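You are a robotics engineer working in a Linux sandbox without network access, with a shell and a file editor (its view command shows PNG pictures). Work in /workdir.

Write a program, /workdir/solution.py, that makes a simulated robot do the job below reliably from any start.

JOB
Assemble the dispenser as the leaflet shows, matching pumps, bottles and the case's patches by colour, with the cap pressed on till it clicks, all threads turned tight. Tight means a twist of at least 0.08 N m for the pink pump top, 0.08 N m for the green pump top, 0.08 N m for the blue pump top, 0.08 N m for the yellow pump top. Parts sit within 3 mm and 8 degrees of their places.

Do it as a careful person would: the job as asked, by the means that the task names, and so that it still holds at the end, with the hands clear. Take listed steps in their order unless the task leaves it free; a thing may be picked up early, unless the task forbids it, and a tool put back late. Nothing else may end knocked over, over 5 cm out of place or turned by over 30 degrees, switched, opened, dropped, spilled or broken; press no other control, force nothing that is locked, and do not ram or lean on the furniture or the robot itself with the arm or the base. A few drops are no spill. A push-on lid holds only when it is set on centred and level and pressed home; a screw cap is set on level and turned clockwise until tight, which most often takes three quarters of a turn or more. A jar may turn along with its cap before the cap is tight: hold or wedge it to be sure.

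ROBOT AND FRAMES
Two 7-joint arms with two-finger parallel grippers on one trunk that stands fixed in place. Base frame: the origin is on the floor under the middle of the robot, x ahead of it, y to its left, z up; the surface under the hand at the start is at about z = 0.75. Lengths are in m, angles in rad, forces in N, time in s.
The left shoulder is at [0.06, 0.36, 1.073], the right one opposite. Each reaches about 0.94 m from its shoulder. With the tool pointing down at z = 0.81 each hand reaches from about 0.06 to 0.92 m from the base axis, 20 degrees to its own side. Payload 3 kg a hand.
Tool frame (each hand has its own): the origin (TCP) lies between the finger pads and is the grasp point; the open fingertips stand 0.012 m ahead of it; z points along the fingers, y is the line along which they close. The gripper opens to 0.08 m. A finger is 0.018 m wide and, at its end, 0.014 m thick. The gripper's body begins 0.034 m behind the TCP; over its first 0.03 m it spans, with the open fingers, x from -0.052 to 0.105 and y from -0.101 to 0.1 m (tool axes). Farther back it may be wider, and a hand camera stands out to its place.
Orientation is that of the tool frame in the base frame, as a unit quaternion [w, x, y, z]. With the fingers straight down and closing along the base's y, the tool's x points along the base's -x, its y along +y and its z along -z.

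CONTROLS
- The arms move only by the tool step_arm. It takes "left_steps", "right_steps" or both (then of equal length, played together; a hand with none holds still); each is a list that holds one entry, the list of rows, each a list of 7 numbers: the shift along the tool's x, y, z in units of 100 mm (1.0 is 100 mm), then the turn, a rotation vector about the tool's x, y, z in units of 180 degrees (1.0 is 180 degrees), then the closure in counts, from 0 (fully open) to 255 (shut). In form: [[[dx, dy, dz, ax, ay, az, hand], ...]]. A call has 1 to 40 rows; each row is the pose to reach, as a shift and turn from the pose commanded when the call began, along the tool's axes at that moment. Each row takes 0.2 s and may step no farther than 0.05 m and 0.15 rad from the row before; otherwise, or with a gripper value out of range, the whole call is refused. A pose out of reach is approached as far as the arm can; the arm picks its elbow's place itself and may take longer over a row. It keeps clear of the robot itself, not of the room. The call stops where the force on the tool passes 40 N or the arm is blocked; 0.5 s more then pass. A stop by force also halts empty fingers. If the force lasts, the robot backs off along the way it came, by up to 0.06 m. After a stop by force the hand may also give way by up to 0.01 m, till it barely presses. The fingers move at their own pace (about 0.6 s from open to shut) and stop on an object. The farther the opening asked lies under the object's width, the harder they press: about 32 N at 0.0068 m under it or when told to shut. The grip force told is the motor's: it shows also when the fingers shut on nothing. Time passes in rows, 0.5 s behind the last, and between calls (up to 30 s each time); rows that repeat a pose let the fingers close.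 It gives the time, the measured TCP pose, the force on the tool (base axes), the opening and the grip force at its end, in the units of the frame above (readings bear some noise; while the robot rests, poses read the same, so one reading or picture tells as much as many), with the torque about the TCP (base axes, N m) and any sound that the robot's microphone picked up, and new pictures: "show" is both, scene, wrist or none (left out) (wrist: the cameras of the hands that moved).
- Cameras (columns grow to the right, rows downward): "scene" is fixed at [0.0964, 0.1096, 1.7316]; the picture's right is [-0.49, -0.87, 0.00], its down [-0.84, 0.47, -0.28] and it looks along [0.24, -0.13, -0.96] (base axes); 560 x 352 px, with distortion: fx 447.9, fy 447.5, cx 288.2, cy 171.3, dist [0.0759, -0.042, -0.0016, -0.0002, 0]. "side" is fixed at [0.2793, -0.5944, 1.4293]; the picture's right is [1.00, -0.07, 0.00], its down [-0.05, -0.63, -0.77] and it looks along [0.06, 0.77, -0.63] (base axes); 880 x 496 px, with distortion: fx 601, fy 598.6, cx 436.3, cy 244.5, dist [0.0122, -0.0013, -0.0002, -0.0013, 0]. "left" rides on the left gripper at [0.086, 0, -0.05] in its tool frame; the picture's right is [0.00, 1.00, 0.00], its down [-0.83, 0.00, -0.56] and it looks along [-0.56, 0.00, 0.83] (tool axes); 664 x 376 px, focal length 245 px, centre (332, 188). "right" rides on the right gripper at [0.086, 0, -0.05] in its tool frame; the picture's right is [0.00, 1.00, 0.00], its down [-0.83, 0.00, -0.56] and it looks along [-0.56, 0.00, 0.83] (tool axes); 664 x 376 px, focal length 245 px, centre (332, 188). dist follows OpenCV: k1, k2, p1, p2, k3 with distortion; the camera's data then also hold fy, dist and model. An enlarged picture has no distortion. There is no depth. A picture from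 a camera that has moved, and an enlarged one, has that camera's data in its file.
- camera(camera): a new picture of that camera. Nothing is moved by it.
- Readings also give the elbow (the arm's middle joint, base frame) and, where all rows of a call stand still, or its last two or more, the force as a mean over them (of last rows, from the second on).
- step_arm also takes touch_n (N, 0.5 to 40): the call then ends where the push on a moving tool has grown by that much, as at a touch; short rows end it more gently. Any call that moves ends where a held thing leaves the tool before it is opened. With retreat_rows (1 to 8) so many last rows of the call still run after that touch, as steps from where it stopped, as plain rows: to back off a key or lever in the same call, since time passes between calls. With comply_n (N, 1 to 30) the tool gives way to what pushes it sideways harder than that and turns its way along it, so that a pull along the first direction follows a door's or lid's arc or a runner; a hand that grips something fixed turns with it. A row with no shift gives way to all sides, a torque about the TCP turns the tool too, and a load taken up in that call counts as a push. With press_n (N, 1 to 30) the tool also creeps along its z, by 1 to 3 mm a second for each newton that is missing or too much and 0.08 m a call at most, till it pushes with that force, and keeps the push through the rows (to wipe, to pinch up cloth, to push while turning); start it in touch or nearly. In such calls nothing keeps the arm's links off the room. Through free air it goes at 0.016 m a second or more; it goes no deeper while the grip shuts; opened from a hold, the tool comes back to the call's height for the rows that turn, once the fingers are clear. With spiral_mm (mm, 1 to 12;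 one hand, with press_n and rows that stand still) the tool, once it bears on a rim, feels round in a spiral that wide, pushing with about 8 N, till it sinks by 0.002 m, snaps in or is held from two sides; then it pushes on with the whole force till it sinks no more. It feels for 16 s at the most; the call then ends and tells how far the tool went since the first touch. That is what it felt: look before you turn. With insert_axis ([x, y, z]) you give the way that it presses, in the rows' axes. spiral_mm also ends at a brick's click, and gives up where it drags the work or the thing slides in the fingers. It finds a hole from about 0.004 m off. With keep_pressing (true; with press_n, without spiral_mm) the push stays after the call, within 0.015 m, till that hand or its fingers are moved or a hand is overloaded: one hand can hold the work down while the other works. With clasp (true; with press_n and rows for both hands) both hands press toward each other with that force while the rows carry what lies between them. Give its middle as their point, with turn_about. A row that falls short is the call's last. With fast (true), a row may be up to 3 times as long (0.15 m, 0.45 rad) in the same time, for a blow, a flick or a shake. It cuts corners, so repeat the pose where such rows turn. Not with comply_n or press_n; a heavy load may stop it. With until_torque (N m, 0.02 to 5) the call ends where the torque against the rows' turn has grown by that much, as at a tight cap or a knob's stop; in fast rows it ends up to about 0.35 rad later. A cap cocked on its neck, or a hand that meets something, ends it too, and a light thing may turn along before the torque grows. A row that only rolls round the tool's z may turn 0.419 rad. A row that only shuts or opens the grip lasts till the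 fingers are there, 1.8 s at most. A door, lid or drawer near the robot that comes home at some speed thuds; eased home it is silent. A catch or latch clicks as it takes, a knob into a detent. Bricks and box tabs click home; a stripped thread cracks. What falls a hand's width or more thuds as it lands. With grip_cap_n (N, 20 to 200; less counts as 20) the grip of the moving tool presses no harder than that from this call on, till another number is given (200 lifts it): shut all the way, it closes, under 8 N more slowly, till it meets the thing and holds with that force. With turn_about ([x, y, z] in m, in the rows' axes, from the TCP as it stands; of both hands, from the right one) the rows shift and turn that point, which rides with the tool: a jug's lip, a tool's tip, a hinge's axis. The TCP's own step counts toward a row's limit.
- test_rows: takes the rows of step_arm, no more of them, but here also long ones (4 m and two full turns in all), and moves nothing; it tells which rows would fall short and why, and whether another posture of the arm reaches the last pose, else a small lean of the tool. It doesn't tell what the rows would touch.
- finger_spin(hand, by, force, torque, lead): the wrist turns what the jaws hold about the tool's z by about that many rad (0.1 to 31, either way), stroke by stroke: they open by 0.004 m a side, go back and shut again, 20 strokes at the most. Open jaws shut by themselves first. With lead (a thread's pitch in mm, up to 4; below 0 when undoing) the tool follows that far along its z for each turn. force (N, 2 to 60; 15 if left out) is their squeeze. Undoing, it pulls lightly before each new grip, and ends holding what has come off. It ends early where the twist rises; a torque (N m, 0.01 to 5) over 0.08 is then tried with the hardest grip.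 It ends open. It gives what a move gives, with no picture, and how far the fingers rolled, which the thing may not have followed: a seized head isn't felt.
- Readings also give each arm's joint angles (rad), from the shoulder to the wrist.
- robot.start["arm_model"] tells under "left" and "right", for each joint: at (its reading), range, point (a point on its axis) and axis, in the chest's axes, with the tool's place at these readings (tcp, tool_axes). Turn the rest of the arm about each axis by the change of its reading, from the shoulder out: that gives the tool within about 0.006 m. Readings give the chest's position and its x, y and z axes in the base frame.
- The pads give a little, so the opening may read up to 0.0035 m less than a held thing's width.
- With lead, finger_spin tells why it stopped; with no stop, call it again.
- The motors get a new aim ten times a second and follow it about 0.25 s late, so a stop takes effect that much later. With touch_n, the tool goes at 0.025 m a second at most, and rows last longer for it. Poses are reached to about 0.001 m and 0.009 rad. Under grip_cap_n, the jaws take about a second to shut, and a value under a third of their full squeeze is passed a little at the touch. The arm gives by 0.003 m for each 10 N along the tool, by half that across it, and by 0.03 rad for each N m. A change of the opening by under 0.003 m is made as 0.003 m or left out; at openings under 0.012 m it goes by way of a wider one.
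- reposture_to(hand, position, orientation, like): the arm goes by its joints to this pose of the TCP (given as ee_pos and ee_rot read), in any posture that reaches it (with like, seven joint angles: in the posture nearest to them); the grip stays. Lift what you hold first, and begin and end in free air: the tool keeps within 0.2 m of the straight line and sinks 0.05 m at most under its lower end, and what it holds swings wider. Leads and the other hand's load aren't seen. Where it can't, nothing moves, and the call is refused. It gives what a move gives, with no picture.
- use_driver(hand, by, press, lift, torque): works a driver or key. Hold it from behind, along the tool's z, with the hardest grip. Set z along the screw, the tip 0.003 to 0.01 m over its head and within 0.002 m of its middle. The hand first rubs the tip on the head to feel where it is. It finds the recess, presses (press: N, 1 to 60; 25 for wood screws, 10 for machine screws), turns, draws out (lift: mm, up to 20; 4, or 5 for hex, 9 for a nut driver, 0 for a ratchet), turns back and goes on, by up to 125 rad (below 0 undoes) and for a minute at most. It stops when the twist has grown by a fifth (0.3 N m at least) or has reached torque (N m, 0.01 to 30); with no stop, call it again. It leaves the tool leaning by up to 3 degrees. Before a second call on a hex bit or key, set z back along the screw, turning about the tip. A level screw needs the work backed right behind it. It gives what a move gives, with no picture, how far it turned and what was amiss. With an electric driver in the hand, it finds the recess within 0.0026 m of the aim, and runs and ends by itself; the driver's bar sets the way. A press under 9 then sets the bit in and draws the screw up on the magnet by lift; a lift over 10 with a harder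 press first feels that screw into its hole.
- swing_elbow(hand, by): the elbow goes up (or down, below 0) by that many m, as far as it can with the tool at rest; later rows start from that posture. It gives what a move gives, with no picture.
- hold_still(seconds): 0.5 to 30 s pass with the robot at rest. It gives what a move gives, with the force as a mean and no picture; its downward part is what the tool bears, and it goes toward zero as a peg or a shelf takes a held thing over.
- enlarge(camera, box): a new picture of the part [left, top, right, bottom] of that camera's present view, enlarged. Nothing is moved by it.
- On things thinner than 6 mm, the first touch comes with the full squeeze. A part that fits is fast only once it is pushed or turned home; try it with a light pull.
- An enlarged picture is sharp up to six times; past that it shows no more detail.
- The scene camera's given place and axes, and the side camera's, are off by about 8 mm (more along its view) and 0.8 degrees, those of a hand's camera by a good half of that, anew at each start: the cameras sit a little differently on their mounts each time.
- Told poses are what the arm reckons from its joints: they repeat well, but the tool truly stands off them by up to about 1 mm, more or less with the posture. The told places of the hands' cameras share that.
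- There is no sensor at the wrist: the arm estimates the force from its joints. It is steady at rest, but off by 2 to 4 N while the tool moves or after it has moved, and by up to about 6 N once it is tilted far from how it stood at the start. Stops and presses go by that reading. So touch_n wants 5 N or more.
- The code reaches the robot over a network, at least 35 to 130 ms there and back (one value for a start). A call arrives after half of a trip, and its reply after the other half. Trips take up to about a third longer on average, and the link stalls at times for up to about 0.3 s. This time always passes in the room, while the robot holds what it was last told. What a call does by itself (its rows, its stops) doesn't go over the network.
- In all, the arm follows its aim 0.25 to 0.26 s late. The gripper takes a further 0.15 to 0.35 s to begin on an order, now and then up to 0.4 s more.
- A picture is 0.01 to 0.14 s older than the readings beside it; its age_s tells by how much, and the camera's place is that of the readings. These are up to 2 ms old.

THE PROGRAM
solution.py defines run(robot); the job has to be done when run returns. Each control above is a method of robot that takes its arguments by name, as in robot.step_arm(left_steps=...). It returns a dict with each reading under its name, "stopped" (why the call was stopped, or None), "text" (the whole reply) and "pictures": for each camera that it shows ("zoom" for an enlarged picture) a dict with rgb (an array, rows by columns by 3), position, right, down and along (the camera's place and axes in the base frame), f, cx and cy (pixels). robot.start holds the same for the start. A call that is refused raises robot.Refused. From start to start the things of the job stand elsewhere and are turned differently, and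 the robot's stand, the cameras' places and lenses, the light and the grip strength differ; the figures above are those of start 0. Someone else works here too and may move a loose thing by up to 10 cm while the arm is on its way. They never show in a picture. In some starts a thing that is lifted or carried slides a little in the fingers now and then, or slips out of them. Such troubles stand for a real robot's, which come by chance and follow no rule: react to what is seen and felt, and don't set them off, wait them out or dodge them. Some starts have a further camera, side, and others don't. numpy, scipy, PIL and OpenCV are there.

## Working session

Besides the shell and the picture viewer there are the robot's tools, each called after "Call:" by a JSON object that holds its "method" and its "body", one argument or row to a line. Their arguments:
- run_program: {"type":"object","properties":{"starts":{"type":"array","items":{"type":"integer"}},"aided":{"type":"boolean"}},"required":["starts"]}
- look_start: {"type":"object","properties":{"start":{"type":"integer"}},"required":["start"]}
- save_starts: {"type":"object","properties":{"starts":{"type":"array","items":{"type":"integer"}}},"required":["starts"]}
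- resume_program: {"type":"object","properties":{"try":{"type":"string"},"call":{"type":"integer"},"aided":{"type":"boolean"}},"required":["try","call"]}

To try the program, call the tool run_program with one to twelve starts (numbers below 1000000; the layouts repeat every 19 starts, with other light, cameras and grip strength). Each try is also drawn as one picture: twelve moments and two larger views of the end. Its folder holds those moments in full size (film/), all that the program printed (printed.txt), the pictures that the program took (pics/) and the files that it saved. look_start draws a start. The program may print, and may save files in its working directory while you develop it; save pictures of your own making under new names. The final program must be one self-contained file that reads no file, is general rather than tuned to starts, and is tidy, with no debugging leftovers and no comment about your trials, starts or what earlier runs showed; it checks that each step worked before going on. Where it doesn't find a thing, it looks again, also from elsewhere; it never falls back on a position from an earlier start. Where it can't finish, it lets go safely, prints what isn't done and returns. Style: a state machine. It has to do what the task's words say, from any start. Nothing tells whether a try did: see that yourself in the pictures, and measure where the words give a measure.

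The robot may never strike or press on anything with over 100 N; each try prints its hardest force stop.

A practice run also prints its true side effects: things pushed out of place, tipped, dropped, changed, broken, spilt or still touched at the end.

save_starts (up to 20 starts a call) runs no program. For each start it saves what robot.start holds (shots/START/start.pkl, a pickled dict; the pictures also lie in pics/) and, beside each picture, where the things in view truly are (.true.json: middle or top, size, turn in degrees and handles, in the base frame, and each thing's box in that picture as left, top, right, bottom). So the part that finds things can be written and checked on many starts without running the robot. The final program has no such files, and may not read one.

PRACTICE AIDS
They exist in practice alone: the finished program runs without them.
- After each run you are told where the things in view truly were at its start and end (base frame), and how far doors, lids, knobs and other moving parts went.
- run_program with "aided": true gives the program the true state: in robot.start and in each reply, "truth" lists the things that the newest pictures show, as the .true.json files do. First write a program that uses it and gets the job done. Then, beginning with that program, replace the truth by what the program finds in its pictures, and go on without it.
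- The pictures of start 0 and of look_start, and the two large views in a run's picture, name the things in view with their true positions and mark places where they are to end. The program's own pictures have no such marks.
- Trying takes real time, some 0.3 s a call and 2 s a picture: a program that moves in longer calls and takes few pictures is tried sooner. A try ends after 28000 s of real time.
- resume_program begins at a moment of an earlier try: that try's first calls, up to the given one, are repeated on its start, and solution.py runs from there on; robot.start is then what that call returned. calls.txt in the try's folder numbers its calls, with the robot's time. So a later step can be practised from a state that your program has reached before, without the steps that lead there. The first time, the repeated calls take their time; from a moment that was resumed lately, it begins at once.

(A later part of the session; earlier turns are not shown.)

View /workdir/v1.png

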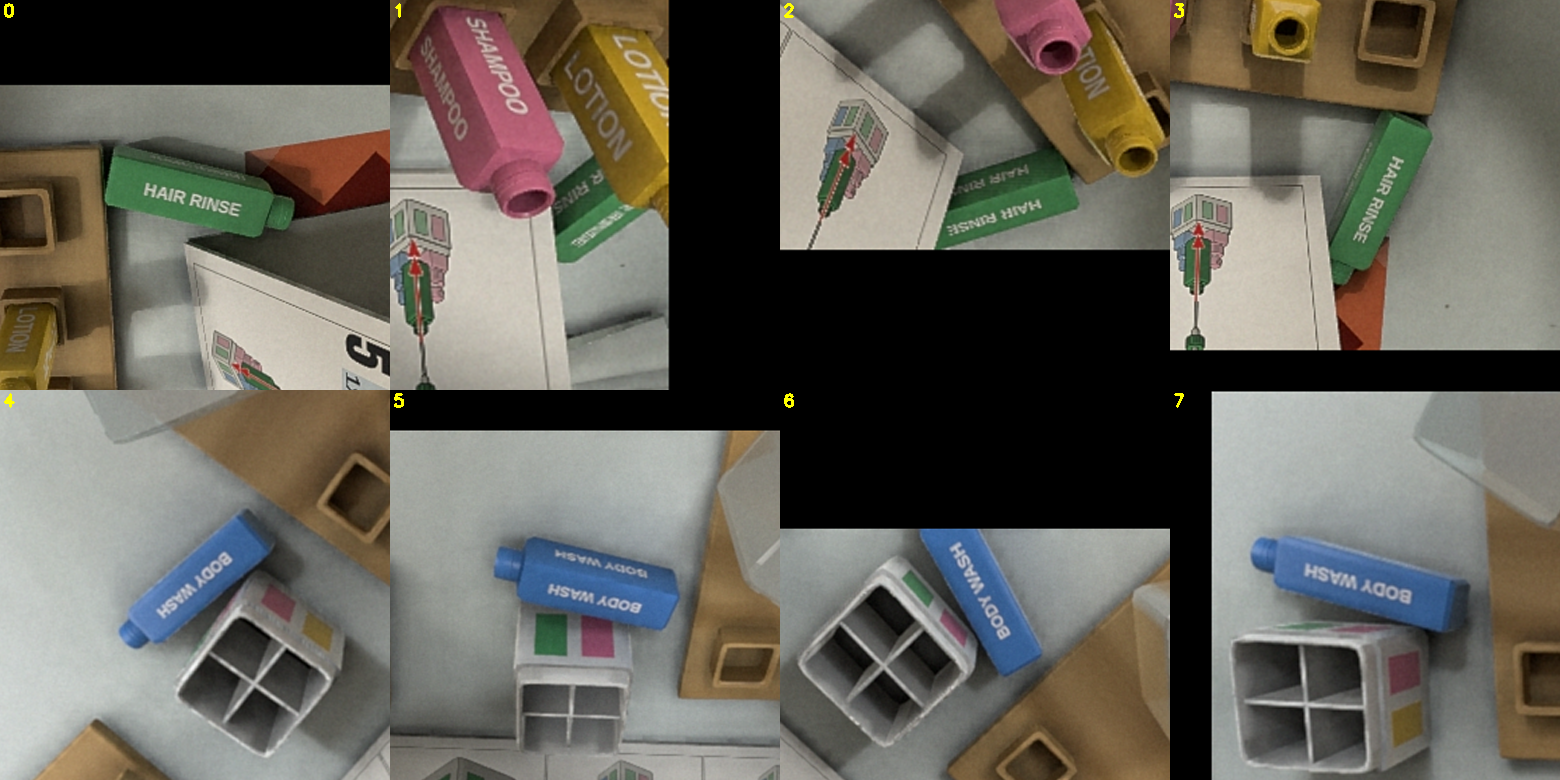

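```bash
cd /workdir; ls dev; wc -l dev/s[1-5].py dev/tail.py; ls runs | tail -20
```

```text
build.sh
e1.py
e2.py
e3.py
e4.py
e5.py
e6.py
e7.py
e8.py
e9.py
ed.py
geo.py
ld.py
mk.sh
p0.py
plan.py
replay.py
s1.py
s2.py
s3.py
s4.py
s5.py
tail.py
truth.py
vz.py
xlib.py
  346 dev/s1.py
  369 dev/s2.py
  278 dev/s3.py
  301 dev/s4.py
  437 dev/s5.py
   76 dev/tail.py
 1807 total
008_start0
009_start1
009_start12
009_start14
009_start17
009_start18
009_start2
009_start4
009_start5
009_start6
009_start7
009_start8
009_start9
010_start0
011_start0
012_start0
013_start15
014_start0
014_start1
014_start7
```

```bash
cd /workdir; cat dev/s1.py dev/s2.py
```

```text
"""Assemble the four-bottle pump dispenser.

For each colour, in the leaflet's order, the pump is screwed into its bottle while a
socket of the board holds the bottle, and the bottle is lowered into the case's cell
behind the patches of that colour.  The cap is pressed on last.

The things are found with the hand cameras, by fitting their known shapes to the
pictures.  The job itself is the state machine `Job` at the end of the file.
"""
import functools
import itertools
from collections import Counter, namedtuple

import cv2
import numpy as np
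from scipy.optimize import least_squares
from scipy.spatial import ConvexHull
from scipy.spatial.transform import Rotation

MM = 0.001
DEG = np.pi / 180
X, Y, Z = np.eye(3)
QUARTERS = np.arange(4) * 90 * DEG
TABLE = 0.75
COLOURS = ("yellow", "blue", "pink", "green")       # in the leaflet's order


# ---------------------------------------------------------------------------- geometry

def turn(vector):
    return Rotation.from_rotvec(vector).as_matrix()


def turn_vector(matrix):
    return Rotation.from_matrix(matrix).as_rotvec()


def unit(vector):
    return vector / np.maximum(np.linalg.norm(vector, axis=-1, keepdims=True), 1e-12)


def wrap(angle, period=2 * np.pi):
    return (angle + period / 2) % period - period / 2


def heading(vector):
    return np.arctan2(vector[1], vector[0])


def ramp(value, low, high):
    return np.clip((value - low) / (high - low), 0, 1)


class Pose:
    """A place and an orientation."""

    def __init__(self, pos=(0, 0, 0), rot=None):
        self.pos = np.array(pos, float)
        self.rot = np.eye(3) if rot is None else rot

    def __matmul__(self, other):
        return Pose(self.apply(other.pos), self.rot @ other.rot)

    def inverse(self):
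        return Pose(-self.pos @ self.rot, self.rot.T)

    def apply(self, points):
        return np.asarray(points) @ self.rot.T + self.pos

    def shifted(self, shift):
        return Pose(self.pos + shift, self.rot)

    def turned(self, vector, about):
        rot = turn(vector)
        return Pose(about + rot @ (self.pos - about), rot @ self.rot)

    @property
    def axis(self):
        return self.rot[:, 2]

    @property
    def tilt(self):
        return np.arccos(np.clip(self.rot[2, 2], -1, 1))

    @property
    def yaw(self):
        return np.arctan2(self.rot[1, 0] - self.rot[0, 1], self.rot[0, 0] + self.rot[1, 1])


def upright(pos, yaw=0.0):
    return Pose(pos, turn(Z * yaw))


def lying(direction):
    """The orientation of a thing that lies flat with its top toward that heading."""
    return turn(Z * direction) @ turn(Y * 90 * DEG)


def levelled(pose):
    """The same lying pose, rolled about its long axis till its y is level."""
    across = unit(np.cross(Z, pose.axis))
    return Pose(pose.pos, np.c_[np.cross(across, pose.axis), across, pose.axis])


def pointing_down(yaw=0.0, pitch=0.0):
    """A tool orientation.  At yaw 0 the camera is on the -x side; pitch raises it."""
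    return turn(Z * yaw) @ np.diag([-1.0, 1.0, -1.0]) @ turn(Y * pitch)


# ------------------------------------------------------------------------------ shapes
# Sizes are given in mm.  The z of each shape is its long axis, and its front faces -x.

def ring(radius, z):
    angles = np.arange(24) * 15 * DEG
    return np.c_[radius * np.cos(angles), radius * np.sin(angles), np.full(24, z)] * MM


def square(half, z, corner):
    """A square with rounded corners."""
    points = []
    for k, (i, j) in enumerate([(1, 1), (-1, 1), (-1, -1), (1, -1)]):
        for angle in (90 * k + np.array([0, 45, 90])) * DEG:
            points.append([i * (half - corner) + corner * np.cos(angle),
                           j * (half - corner) + corner * np.sin(angle), z])
    return np.array(points) * MM


def block(xs, ys, zs):
    return np.array(list(itertools.product(xs, ys, zs))) * MM


def rectangle(xs, ys, zs):
    """Corners in their order round a rectangle; one of the three holds a single value."""
    return block(xs, ys, zs)[[0, 1, 3, 2]]


class Solid:
    """A convex piece of a thing.  Its outline is looked for in the given material."""

    def __init__(self, material, *point_sets):
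        self.material = material
        self.points = np.vstack(point_sets)
        self.planes = np.unique(ConvexHull(self.points).equations.round(7), axis=0)

    def hides(self, eye, points, reach=1.0):
        """Which sight lines from the eye pass through this piece before `reach` of their length."""
        start = self.planes[:, :3] @ eye + self.planes[:, 3]
        rate = (points - eye) @ self.planes[:, :3].T + 1e-12
        crossing = -start / rate
        enters = np.where(rate < 0, crossing, 0).max(axis=1)
        leaves = np.where(rate > 0, crossing, reach).min(axis=1)
        return enters < np.minimum(leaves, reach)


class Mark:
    """A closed line on a face.  Inside it there is more (sign 1) or less (-1) of the material."""

    def __init__(self, material, points, normal=Z, sign=1):
        self.material, self.points, self.normal, self.sign = material, points, normal, sign


class Shape:
    """Solids and marks to fit, and spots (material, weight, points, normal) to search by."""

    def __init__(self, solids, marks=(), spots=()):
        self.solids, self.marks, self.spots = list(solids), list(marks), list(spots)
        self.points = np.vstack([solid.points for solid in self.solids])
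        self.middle = (self.points.min(axis=0) + self.points.max(axis=0)) / 2
        self.radius = np.linalg.norm(self.points - self.middle, axis=1).max()


BOTTLE_HALF = 11.4 * MM
BOTTLE_HEIGHT = 89 * MM
PUMP_LOOSE = 82 * MM            # collar's lower edge over the bottle's foot, just set on
PUMP_TIGHT = 78 * MM            # the same, screwed home
PUMP_TUBE = 70 * MM             # from the collar's lower edge to the tube's end
COLLAR_RADIUS = 9.7 * MM
THREAD_PITCH = 2.5 * MM
THREAD_TURN = 541 * DEG         # from setting on to tight
CASE_RIM = 60 * MM
CASE_DIVIDER = 56 * MM
CASE_FLOOR = 2 * MM
CELL_OFFSET = 12.7 * MM
CELLS = {"yellow": (1, 1), "blue": (1, -1), "pink": (-1, 1), "green": (-1, -1)}
CAP_HEIGHT = 69 * MM
CAP_SEAT = 50 * MM              # cap's lower edge over the case's foot when it is home
BOARD_TOP = 12 * MM
SOCKET_TOP = 26 * MM
SOCKETS = [np.array([40, y, 12]) * MM for y in (-81, -27, 27, 81)]
RACK_TOP = 88 * MM


def bottle_body(colour, *shoulder):
    return Solid(colour, square(8.3, 0, 1.2), square(11.4, 2.8, 1.2), square(11.4, 73.6, 1.2),
                 square(10.5, 76.3, 1.2), ring(*shoulder))


def pump_solids(colour, z=0):
    return [Solid(colour, ring(9.1, z), ring(9.7, z + 0.6), ring(9.7, z + 13.6), ring(8.7, z + 14.6)),
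            Solid(None, ring(3.5, z + 14), ring(3.5, z + 21)),
            Solid(colour, ring(7.1, z + 20.7), ring(7.1, z + 32), ring(6, z + 33.1))]


def nozzle_block(z=0):
    return block((-10.3, -6), (-2.2, 2.2), (z + 26.5, z + 31))


def bottle_shape(colour):
    return Shape([bottle_body(colour, 7.5, 80.3), Solid(colour, ring(7.5, 78), ring(7.5, 89))],
                 [Mark("light", ring(5.4, 89), sign=-1)],
                 [(colour, 1, block([0], [0], range(8, 89, 13)), None),
                  (colour, 1, block((-7, 7), (-7, 7), (20, 45, 70)), None),
                  (colour, -0.4, block((-20, 20), (-20, 20), (20, 45, 70)), None),
                  (colour, -1, block([0], [0], (-14, 104)), None)])


def pump_shape(colour):
    tube = [Solid("plain", ring(4.3, 0), ring(4.3, -10), ring(1.6, -16)),
            Solid("plain", ring(1.6, -15), ring(1.6, -70))]
    return Shape(pump_solids(colour) + tube, [],
                 [(colour, 2, block([0], [0], (4, 10, 24, 30)), None),
                  (colour, 1, block((-5, 5), (-5, 5), [8]), None),
                  (colour, -0.5, block((-15, 15), (-15, 15), (8, 26)), None),
                  (colour, -1, block([0], [0], (-25, 48)), None)])


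def dispenser_shape(colour, collar_height):
    """A bottle with its pump on."""
    return Shape([bottle_body(colour, 9, 78.2)] + pump_solids(colour, collar_height / MM), [],
                 [(colour, 1, block([0], [0], (8, 22, 36, 50, 64, 76, 86, 105)), None),
                  (colour, 1, block((-7, 7), (-7, 7), (20, 45, 70)), None),
                  (colour, -0.4, block((-20, 20), (-20, 20), (20, 50, 90)), None),
                  (colour, -1, block([0], [0], (-14, 126)), None)])


def case_shape():
    marks = [Mark("light", square(26.6, 60, 5)), Mark("light", square(25, 60, 4), sign=-1),
             Mark("light", rectangle((-21, 21), (-0.9, 0.9), [56])),
             Mark("light", rectangle((-0.9, 0.9), (-21, 21), [56]))]
    spots = []
    for colour, (i, j) in CELLS.items():
        for normal, order in ((i * X, [0, 1, 2]), (j * Y, [1, 0, 2])):
            out, side = (i, j) if order[0] == 0 else (j, i)
            patch = rectangle([29.2 * out], (3.6 * side, 19.4 * side), (12.8, 44.4))
            marks.append(Mark(colour, patch[:, order], normal))
            inside = block([29.2 * out], (8 * side, 15 * side), (19, 29, 39))
            around = block([29.2 * out], [11.6 * side], (5, 53))
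            spots += [(colour, 1, inside[:, order], normal), (colour, -1, around[:, order], normal)]
    return Shape([Solid(None, square(28.6, 0, 6), square(28.6, 50, 6)),
                  Solid(None, square(26.1, 50, 5), square(26.1, 55.5, 5))], marks, spots)


def cap_shape():
    return Shape([Solid("plain", square(28.9, 0, 4.5), square(28.9, 69, 4.5))],
                 [Mark("plain", square(28.9, 69, 4.5))])


def board_shape():
    solids = [Solid("wood", block((-80, 80), (-110, 110), (0, 12)))]
    marks = []
    for socket in SOCKETS:
        middle = socket * [1, 1, 0]
        solids.append(Solid(None, square(15.3, 12, 4) + middle, square(15.3, 25.7, 4) + middle))
        marks += [Mark("plain", square(15.5, 26, 4) + middle),
                  Mark("light", square(12.6, 25.8, 2) + middle, sign=-1)]
    around = np.vstack([block((-92, 92), (-90, -30, 30, 90), [6]),
                        block((-60, 0, 60), (-122, 122), [6])])
    return Shape(solids, marks, [("wood", 1, block((-70, -25, 25, 70), range(-100, 101, 50), [12]), None),
                                 ("wood", -1, around, None)])


def rack_shape():
    around = np.vstack([block((-64, 64), (-90, -30, 30, 90), [5]), block((-30, 30), (-130, 130), [5]),
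                        block([0], (-130, 130), [88])])
    return Shape([Solid("wood", block((-50, 50), (-115, 115), (0, 10))),
                  Solid("wood", block((-20, 20), (-108, 108), (82, 88))),
                  Solid("wood", block((-20, 20), (-108, -102), (10, 82))),
                  Solid("wood", block((-20, 20), (102, 108), (10, 82)))], [],
                 [("wood", 1, block((-40, 40), range(-105, 106, 70), [10]), None),
                  ("wood", 1, block((-12, 12), (-100, -54, 0, 54, 100), [88]), None),
                  ("wood", -1, around, None)])


def finger_blocks(opening):
    """The fingers at that opening, in the tool frame."""
    pieces = [((-9, 9), (0, 14), (-9, 11)), ((-10, 10), (6, 20), (-18, -9)),
              ((-11, 11), (12, 27), (-36, -18))]
    return [block(xs, side * (np.array(ys) + opening / 2 / MM), zs)
            for side in (-1, 1) for xs, ys, zs in pieces]


def surface_points(corners, spacing):
    """Points all over the faces of a block."""
    low, high = corners.min(axis=0), corners.max(axis=0)
    counts = np.ceil((high - low) / spacing).astype(int) + 1
    points = np.array(list(itertools.product(*map(np.linspace, low, high, counts))))
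    return points[((points == low) | (points == high)).any(axis=1)]


@functools.lru_cache(maxsize=None)
def finger_points(opening):
    return np.vstack([surface_points(corners, 4 * MM) for corners in finger_blocks(opening)])


HAND_POINTS = np.vstack([surface_points(block(xs, ys, zs), spacing * MM) for xs, ys, zs, spacing in [
    ((-24, 24), (-101, 101), (-60, -35), 10), ((-32, 32), (-104, 104), (-110, -60), 20),
    ((-52, -20), (-30, 30), (-85, -45), 12), ((66, 105), (-20, 20), (-75, -34), 10),
    ((20, 90), (-20, 20), (-110, -60), 20), ((-55, 55), (-55, 55), (-270, -110), 30)]])


class Thing:
    """A thing on the table.  Its pose is None while it is not known."""

    def __init__(self, name, shape, least_quality=0.5, colour=None):
        self.name, self.shape, self.least_quality, self.colour = name, shape, least_quality, colour
        self.host, self.place = None, None

    @property
    def held(self):
        return self.host is not None and not isinstance(self.host, Thing)

    def put(self, place, host=None):
        """Note its place: in the base frame, or in a host (a thing or a hand) that it goes along with."""
        self.host, self.place = host, place

    @property
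    def pose(self):
        if self.host is None:
            return self.place
        return None if self.host.pose is None else self.host.pose @ self.place

    @property
    def middle(self):
        return self.pose.apply(self.shape.middle)

    @property
    def points(self):
        return self.pose.apply(self.shape.points)

    @property
    def pieces(self):
        return [self.pose.apply(solid.points) for solid in self.shape.solids]

    @property
    def stands(self):
        return self.pose.tilt < 25 * DEG


# ------------------------------------------------------------------------------ vision

CAMERA = Pose([0.0862, 0, -0.0507], Rotation.from_matrix(np.array(
    [[0, 1, 0], [-0.8267, 0, -0.5626], [-0.5626, 0, 0.8267]]).T).as_matrix())
PICTURE_SIZE = np.array([664, 376])
FOCAL = 245.2


class Lens:
    """What is learnt about a hand camera: how it sits on its mount, and its colour cast."""

    def __init__(self):
        self.error = Pose()
        self.cast = None
        self.calibrated = False


class View:
    """One picture of a hand camera."""

    def __init__(self, picture, lens, opening):
        self.rgb, self.focal, self.lens = picture["rgb"], picture["f"], lens
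        self.centre = np.array([picture["cx"], picture["cy"]]) - 0.5
        self.size = np.array(self.rgb.shape[1::-1])
        axes = np.c_[picture["right"], picture["down"], picture["along"]]
        self.told = Pose(picture["position"], Rotation.from_matrix(axes).as_matrix())
        self.tool = self.told @ CAMERA.inverse()
        self.blockers = [self.tool.apply(corners) for corners in finger_blocks(opening)]
        self.maps = {}
        logs = np.log(cv2.GaussianBlur(self.rgb.astype(np.float32), (0, 0), 0.7) + 4)
        light = logs.mean(axis=2)
        if lens.cast is None:
            tint = logs - light[..., None]
            greys = (light > np.percentile(light, 55)) & (np.abs(tint).max(axis=2) < 0.2)
            lens.cast = np.median(tint[greys], axis=0) if greys.any() else np.zeros(3, np.float32)
        red, green, blue = np.moveaxis(logs - lens.cast, 2, 0)
        self.maps["plain"] = np.dstack([light, (red - green) * 0.707, (red + green - 2 * blue) * 0.408])

    @property
    def camera(self):
        return self.told @ self.lens.error
< truncated lines 390-447 >
..."Rows of two view numbers and one feature's ray in each of those cameras' axes."""
    sift = cv2.SIFT_create(1500, contrastThreshold=0.02, enable_precise_upscale=True)
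    features = []
    for view in views:
        keys, codes = sift.detectAndCompute(cv2.cvtColor(view.rgb, cv2.COLOR_RGB2GRAY), None)
        features.append(([(np.array(key.pt) - view.centre) / view.focal for key in keys], codes))
    rows = []
    for i, j in itertools.combinations(range(len(views)), 2):
        (first, first_codes), (second, second_codes) = features[i], features[j]
        if np.linalg.norm(views[i].told.pos - views[j].told.pos) < 0.02 or min(len(first), len(second)) < 2:
            continue
        for best, other in cv2.BFMatcher().knnMatch(first_codes, second_codes, k=2):
            if best.distance < 0.75 * other.distance:
                rows.append((i, j, *first[best.queryIdx], 1, *second[best.trainIdx], 1))
    return np.array(rows).reshape(-1, 8)


def calibrate(lens, views):
    """Find how the camera sits on its mount, so that matched features' rays meet.

    Returns the points where they meet."""
    rows = matched_features(views)
    first, second = rows[:, :2].T.astype(int)
    told_pos, told_rot = np.array([v.told.pos for v in views]), np.array([v.told.rot for v in views])
    focals = np.array([view.focal for view in views])

    def rays(error):
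        pos, rot = told_pos + told_rot @ error[:3], told_rot @ turn(error[3:])
        return (pos, rot, np.einsum("nij,nj->ni", rot[first], rows[:, 2:5]),
                np.einsum("nij,nj->ni", rot[second], rows[:, 5:8]))

    def misses(error):
        pos, rot, a, b = rays(error)
        base = pos[second] - pos[first]
        across_a, across_b = np.cross(base, a), np.cross(base, b)
        in_b = np.einsum("nij,ni->nj", rot[second], across_a)[:, :2] / focals[second, None]
        in_a = np.einsum("nij,ni->nj", rot[first], across_b)[:, :2] / focals[first, None]
        return (across_a * b).sum(axis=1) / np.sqrt((in_a ** 2).sum(axis=1) + (in_b ** 2).sum(axis=1))

    if len(rows) < 100:
        return np.zeros((0, 3))
    error = np.zeros(6)
    for scale in (4, 1, 0.3):
        error = least_squares(misses, error, loss="cauchy", f_scale=scale, x_scale=MM).x
    good = np.abs(misses(error)) < 1
    if good.sum() >= 100:
        lens.error, lens.calibrated = Pose(error[:3], turn(error[3:])), True
    pos, _, a, b = rays(error)
    across = np.cross(a, b)
    depth = (np.cross(pos[second] - pos[first], b) * across).sum(axis=1) / (across ** 2).sum(axis=1)
    good &= (depth > 0.05) & (np.linalg.norm(across, axis=1) > 0.15)
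    return (pos[first] + a * depth[:, None])[good]


def spot_scores(shape, places, rotations, views, maps):
    """How well the shape's spots match the pictures' colours at each of these poses, up to 1."""
    gained, possible = np.zeros((2, len(places)))
    for view, view_maps in zip(views, maps):
        for material, weight, points, normal in shape.spots:
            world = places[:, None] + points @ rotations.swapaxes(1, 2)
            pixels = view.project(world)
            seen = view.read(view.map("open"), pixels)
            if normal is not None:
                facing = (unit(view.camera.pos - world[:, 0]) * (rotations @ normal)).sum(axis=1)
                seen = seen * np.clip(facing, 0, 0.5)[:, None] * 2
            gained += weight * (view.read(view_maps[material], pixels) * seen).sum(axis=1)
            possible += max(weight, 0) * seen.sum(axis=1)
    return gained / np.maximum(possible, 0.4 * possible.max() + 1e-9)


def distinct(scores, middles, axes, distance, count):
    """The numbers of the best scores, leaving out those that are much the same as a better one."""
    best = []
    for index in np.argsort(-scores)[:3000]:
        near = np.linalg.norm(middles[best] - middles[index], axis=1) < distance
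        if not (near & (axes[best] @ axes[index] > 0.5)).any():
            best.append(index)
        if len(best) == count:
            break
    return best


def search(shape, rests, views, allowed, explained=(), count=3):
    """The likeliest poses of a shape anywhere in the views, with their scores.

    rests: the ways in which it may rest, as (height, orientation).  The pixels of the
    things already explained don't count."""
    rng = np.random.default_rng(0)
    solids = [piece for thing in explained for piece in thing.pieces]
    materials = sorted({spot[0] for spot in shape.spots})
    maps = [{m: view.without(view.map(m), solids) for m in materials} for view in views]
    heights, turns = np.array([rest[0] for rest in rests]), np.array([rest[1] for rest in rests])
    anchors = [(spot[0], spot[2].mean(axis=0)) for spot in shape.spots if spot[1] > 0]
    places, kinds = [np.zeros((0, 3))], [np.zeros(0, int)]
    for (view, view_maps), (material, anchor) in itertools.product(zip(views, maps), anchors):
        pixels = np.argwhere(view_maps[material] > 0.6)[:, ::-1]
        if len(pixels):
            draws = min(20 * len(pixels), 16000 // (len(views) * len(anchors)))
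            rays, kind = view.rays(rng.choice(pixels, draws)), rng.integers(len(rests), size=draws)
            offsets = turns[kind] @ anchor
            depth = (heights[kind] + offsets[:, 2] - view.camera.pos[2]) / np.minimum(rays[:, 2], -0.05)
            places.append(view.camera.pos + rays * depth[:, None] - offsets)
            kinds.append(kind)
    places, kinds = np.vstack(places), np.concatenate(kinds)
    places[:, 2], rotations = heights[kinds], turns[kinds]
    for spread in (1, 0.5, 0.25, None):
        middles = places + rotations @ shape.middle
        keep = allowed(middles)
        places, rotations, middles = places[keep], rotations[keep], middles[keep]
        if not len(places):
            return []
        scores = spot_scores(shape, places, rotations, views, maps)
        best = distinct(scores, middles, rotations[:, :, 2], 0.4 * shape.radius, 12 if spread else count)
        if spread is None:
            return [(scores[i], Pose(places[i], rotations[i])) for i in best]
        noise = rng.normal(size=(len(best), 80, 3)) * spread
        noise[:, 0] = 0
        noise, best = noise.reshape(-1, 3), np.repeat(best, 80)
        rotations = turn(noise[:, 2:] * Z * 8 * DEG) @ rotations[best]
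        places = middles[best] + noise * [1, 1, 0] * 0.1 * shape.radius - rotations @ shape.middle


def outline_scores(shape, places, rotations, views, explained):
    """How well a box's edges match edges in the pictures at each of these poses."""
    half, height = shape.points[:, 0].max(), shape.points[:, 2].max()
    one_side = [([half, along * half, z], Y) for along, z in
                ((-0.6, height), (0, height), (0.6, height), (-0.4, 0), (0.4, 0))]
    one_side += [([0.96 * half, 0.96 * half, share * height], Z) for share in (0.3, 0.7)]
    points, tangents = np.vstack([np.array(one_side) @ turn(Z * k * 90 * DEG) for k in range(4)]).swapaxes(0, 1)
    solids = [piece for thing in explained for piece in thing.pieces]
    gained, possible = np.zeros((2, len(places)))
    for view in views:
        plain = cv2.GaussianBlur(view.map("plain"), (0, 0), 0.8)
        right, down = (cv2.Sobel(plain, -1, *order) / 2 for order in ((1, 0), (0, 1)))
        slopes = [np.linalg.norm(right * np.sin(a) - down * np.cos(a), axis=2) for a in np.arange(8) * np.pi / 8]
        slack = np.ones([2 * int(3 * MM * view.focal / (view.told.pos[2] - TABLE)) + 1] * 2)
        edges = [ramp(cv2.GaussianBlur(slopes[k] - 1.5 * slopes[k - 4], (0, 0), 1.2), 0, 0.05) for k in range(8)]
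        edges = np.array([cv2.dilate(view.without(edge, solids), slack) for edge in edges])
        for chunk in np.array_split(np.arange(len(places)), len(places) // 4000 + 1):
            world = places[chunk, None] + points @ rotations[chunk].swapaxes(1, 2)
            pixels = view.project(world)
            along = view.project(world + tangents * MM @ rotations[chunk].swapaxes(1, 2)) - pixels
            kind = np.rint(np.arctan2(along[..., 1], along[..., 0]) * 8 / np.pi).astype(int) % 8
            column, row = np.moveaxis(np.clip(pixels + 0.5, 0, view.size - 1).astype(int), 2, 0)
            seen = view.read(view.map("open"), pixels)
            gained[chunk] += (edges[kind, row, column] * seen).sum(axis=1)
            possible[chunk] += seen.sum(axis=1)
    return gained / np.maximum(possible, 0.5 * possible.max() + 1e-9)


def along_loop(points, eye, spacing):
    """Points along a closed line, evenly spaced as the eye sees it, and its direction at each."""
    sides = np.roll(points, -1, axis=0) - points
    lengths = np.linalg.norm(np.cross(sides, unit(points + sides / 2 - eye)), axis=1)
    ends = np.cumsum(lengths)
    walked = np.arange(spacing / 2, ends[-1], spacing)
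    side = np.searchsorted(ends, walked)
    shares = 1 - (ends[side] - walked) / lengths[side]
    return points[side] + sides[side] * shares[:, None], unit(sides[side])


def visible_edges(shape, pose, view, others):
    """For each material: points on the shape's edges that show in the view, and the
    directions in the picture in which the material ends there."""
    eye = pose.inverse().apply(view.camera.pos)
    loops = []
    for solid in shape.solids:
        if solid.material:
            pixels = view.project(pose.apply(solid.points)).astype(np.float32)
            loops.append((solid, solid.points[cv2.convexHull(pixels, returnPoints=False)[:, 0]], 1))
    loops += [(mark, mark.points, mark.sign) for mark in shape.marks
              if unit(eye - mark.points[0]) @ mark.normal > 0.2]
    spacing = np.clip(shape.radius / 35, 1.5 * MM, 4 * MM)
    edges = {}
    for owner, loop, sign in loops:
        points, directions = along_loop(loop, eye, spacing)
        keep = np.ones(len(points), bool)
        for solid in shape.solids:
            if solid is not owner:
                merges = isinstance(owner, Solid) and solid.material == owner.material
                keep &= ~solid.hides(eye, points, 9 if merges else 0.995)
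        area = cv2.contourArea(view.project(pose.apply(loop)).astype(np.float32), True)
        edges.setdefault(owner.material, []).append(
            np.c_[points, directions * sign * np.sign(area)][keep])
    for material, rows in edges.items():
        rows = np.vstack(rows)
        points = pose.apply(rows[:, :3])
        pixels = view.project(points)
        keep = (view.read(view.map("open"), pixels) > 0) & ((pixels > 4) & (pixels < view.size - 5)).all(axis=1)
        for thing in others:
            local = thing.pose.inverse()
            for solid in thing.shape.solids:
                keep &= ~solid.hides(local.apply(view.camera.pos), local.apply(points), 0.99)
        if keep.any():
            tangents = unit(view.project(points + rows[:, 3:] @ pose.rot.T * 0.1 * MM) - pixels)[keep]
            yield material, points[keep], pixels[keep], np.c_[tangents[:, 1], -tangents[:, 0]]


PROFILE = np.arange(-23, 24)


def edge_peaks(view, material, pixels, normals, steps):
    """Along each normal: how strong an edge there is at each step, and exactly where."""
    line = pixels[:, None] + normals[:, None] * (steps[:, None] * PROFILE)[..., None]
    lines = [(line + aside * normals[:, None, ::-1] * [1, -1]).astype(np.float32)
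             for aside in (-2.4, -0.8, 0.8, 2.4)]

    def fall(name, gap):
        values = np.mean([cv2.remap(view.map(name), line, None, cv2.INTER_LINEAR,
                                    borderMode=cv2.BORDER_REPLICATE) for line in lines], axis=0)
        return values[:, :-2 * gap] - values[:, 2 * gap:]

    contrast = fall("light", 2) if material == "light" else np.linalg.norm(fall("plain", 2), axis=2)
    before, here, after = contrast[:, :-2], contrast[:, 1:-1], contrast[:, 2:]
    if material == "plain":
        strength = ramp(here, 0.02, 0.12)
    elif material == "light":
        strength = ramp(here, 0.03, 0.25)
    else:
        strength = ramp(fall(material, 3), 0.05, 0.4)
    offset = np.clip((before - after) / (2 * (before - 2 * here + after) - 1e-9), -0.5, 0.5)
    return strength * ((here >= before) & (here > after)), PROFILE[3:-3] + offset


def fit(shape, guess, views, spread, others=(), pivot=None, axes=None):
    """Move a shape from the guessed pose till its edges lie on those in the views.

    spread: how far the guess may be off, in mm and degrees, along and about the axes
    through the pivot.  Returns the pose and the share of its edges that were found."""
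    rng = np.random.default_rng(0)
    spread = np.array(spread, float) * ([MM] * 3 + [DEG] * 3)
    pivot = guess.pos if pivot is None else pivot
    axes = np.eye(3) if axes is None else axes

    def posed(change):
        shift, rotation = (change * spread).reshape(2, 3) @ axes.T
        return guess.turned(rotation, pivot).shifted(shift)

    reach = max(spread[:3].max(), spread[3:].max() * shape.radius, 2 * MM)
    change, quality = np.zeros(6), 0.0
    for stage, blur in enumerate(np.geomspace(reach / 2.5, 0.5 * MM, 4)):
        pose, pieces = posed(change), []
        nudges = [posed(change + 1e-3 * one) @ pose.inverse() for one in np.eye(6)]
        for view in views:
            for material, points, pixels, normals in visible_edges(shape, pose, view, others):
                scale = view.focal / ((points - view.camera.pos) @ view.camera.axis)
                steps = np.maximum(0.7, blur * scale / 2)
                slopes = np.stack([((view.project(nudge.apply(points)) - pixels) * normals).sum(axis=1)
                                   for nudge in nudges], axis=1) * 1e3 / steps[:, None]
                trust = steps ** 2 / (0.6 ** 2 + (0.25 * MM * scale) ** 2) / 10
                pieces.append((slopes, trust, *edge_peaks(view, material, pixels, normals, steps)))
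        if sum(len(piece[1]) for piece in pieces) < 15:
            return guess, 0.0
        slopes, trust, strength, where = (np.concatenate(column) for column in zip(*pieces))
        step = np.zeros(6)
        if stage < 2:
            table = (strength[:, None] * np.exp(-(PROFILE[:, None] - where[:, None]) ** 2 / 8)).max(axis=2)
            trials = np.vstack([np.zeros(6), rng.normal(size=(1500, 6)) * (1.2, 0.45)[stage]])
            some = rng.permutation(len(slopes))[:500]
            lands = np.clip(np.rint(trials @ slopes[some].T), PROFILE[0], PROFILE[-1]).astype(int)
            scores = table[some, lands - PROFILE[0]].mean(axis=1) - 0.004 * ((change + trials) ** 2).sum(axis=1)
            step = trials[scores.argmax()]
        for _ in range(6):
            pull = strength * np.exp(-(where - (slopes @ step)[:, None]) ** 2 / 8)
            target = (pull * where).sum(axis=1) / (pull.sum(axis=1) + 1e-9)
            weighted = slopes.T * (pull.max(axis=1) * trust)
            step = np.linalg.solve(weighted @ slopes + np.eye(6), weighted @ target - change)
        change, quality = change + step, pull.max(axis=1).mean()
    return posed(change), quality
```

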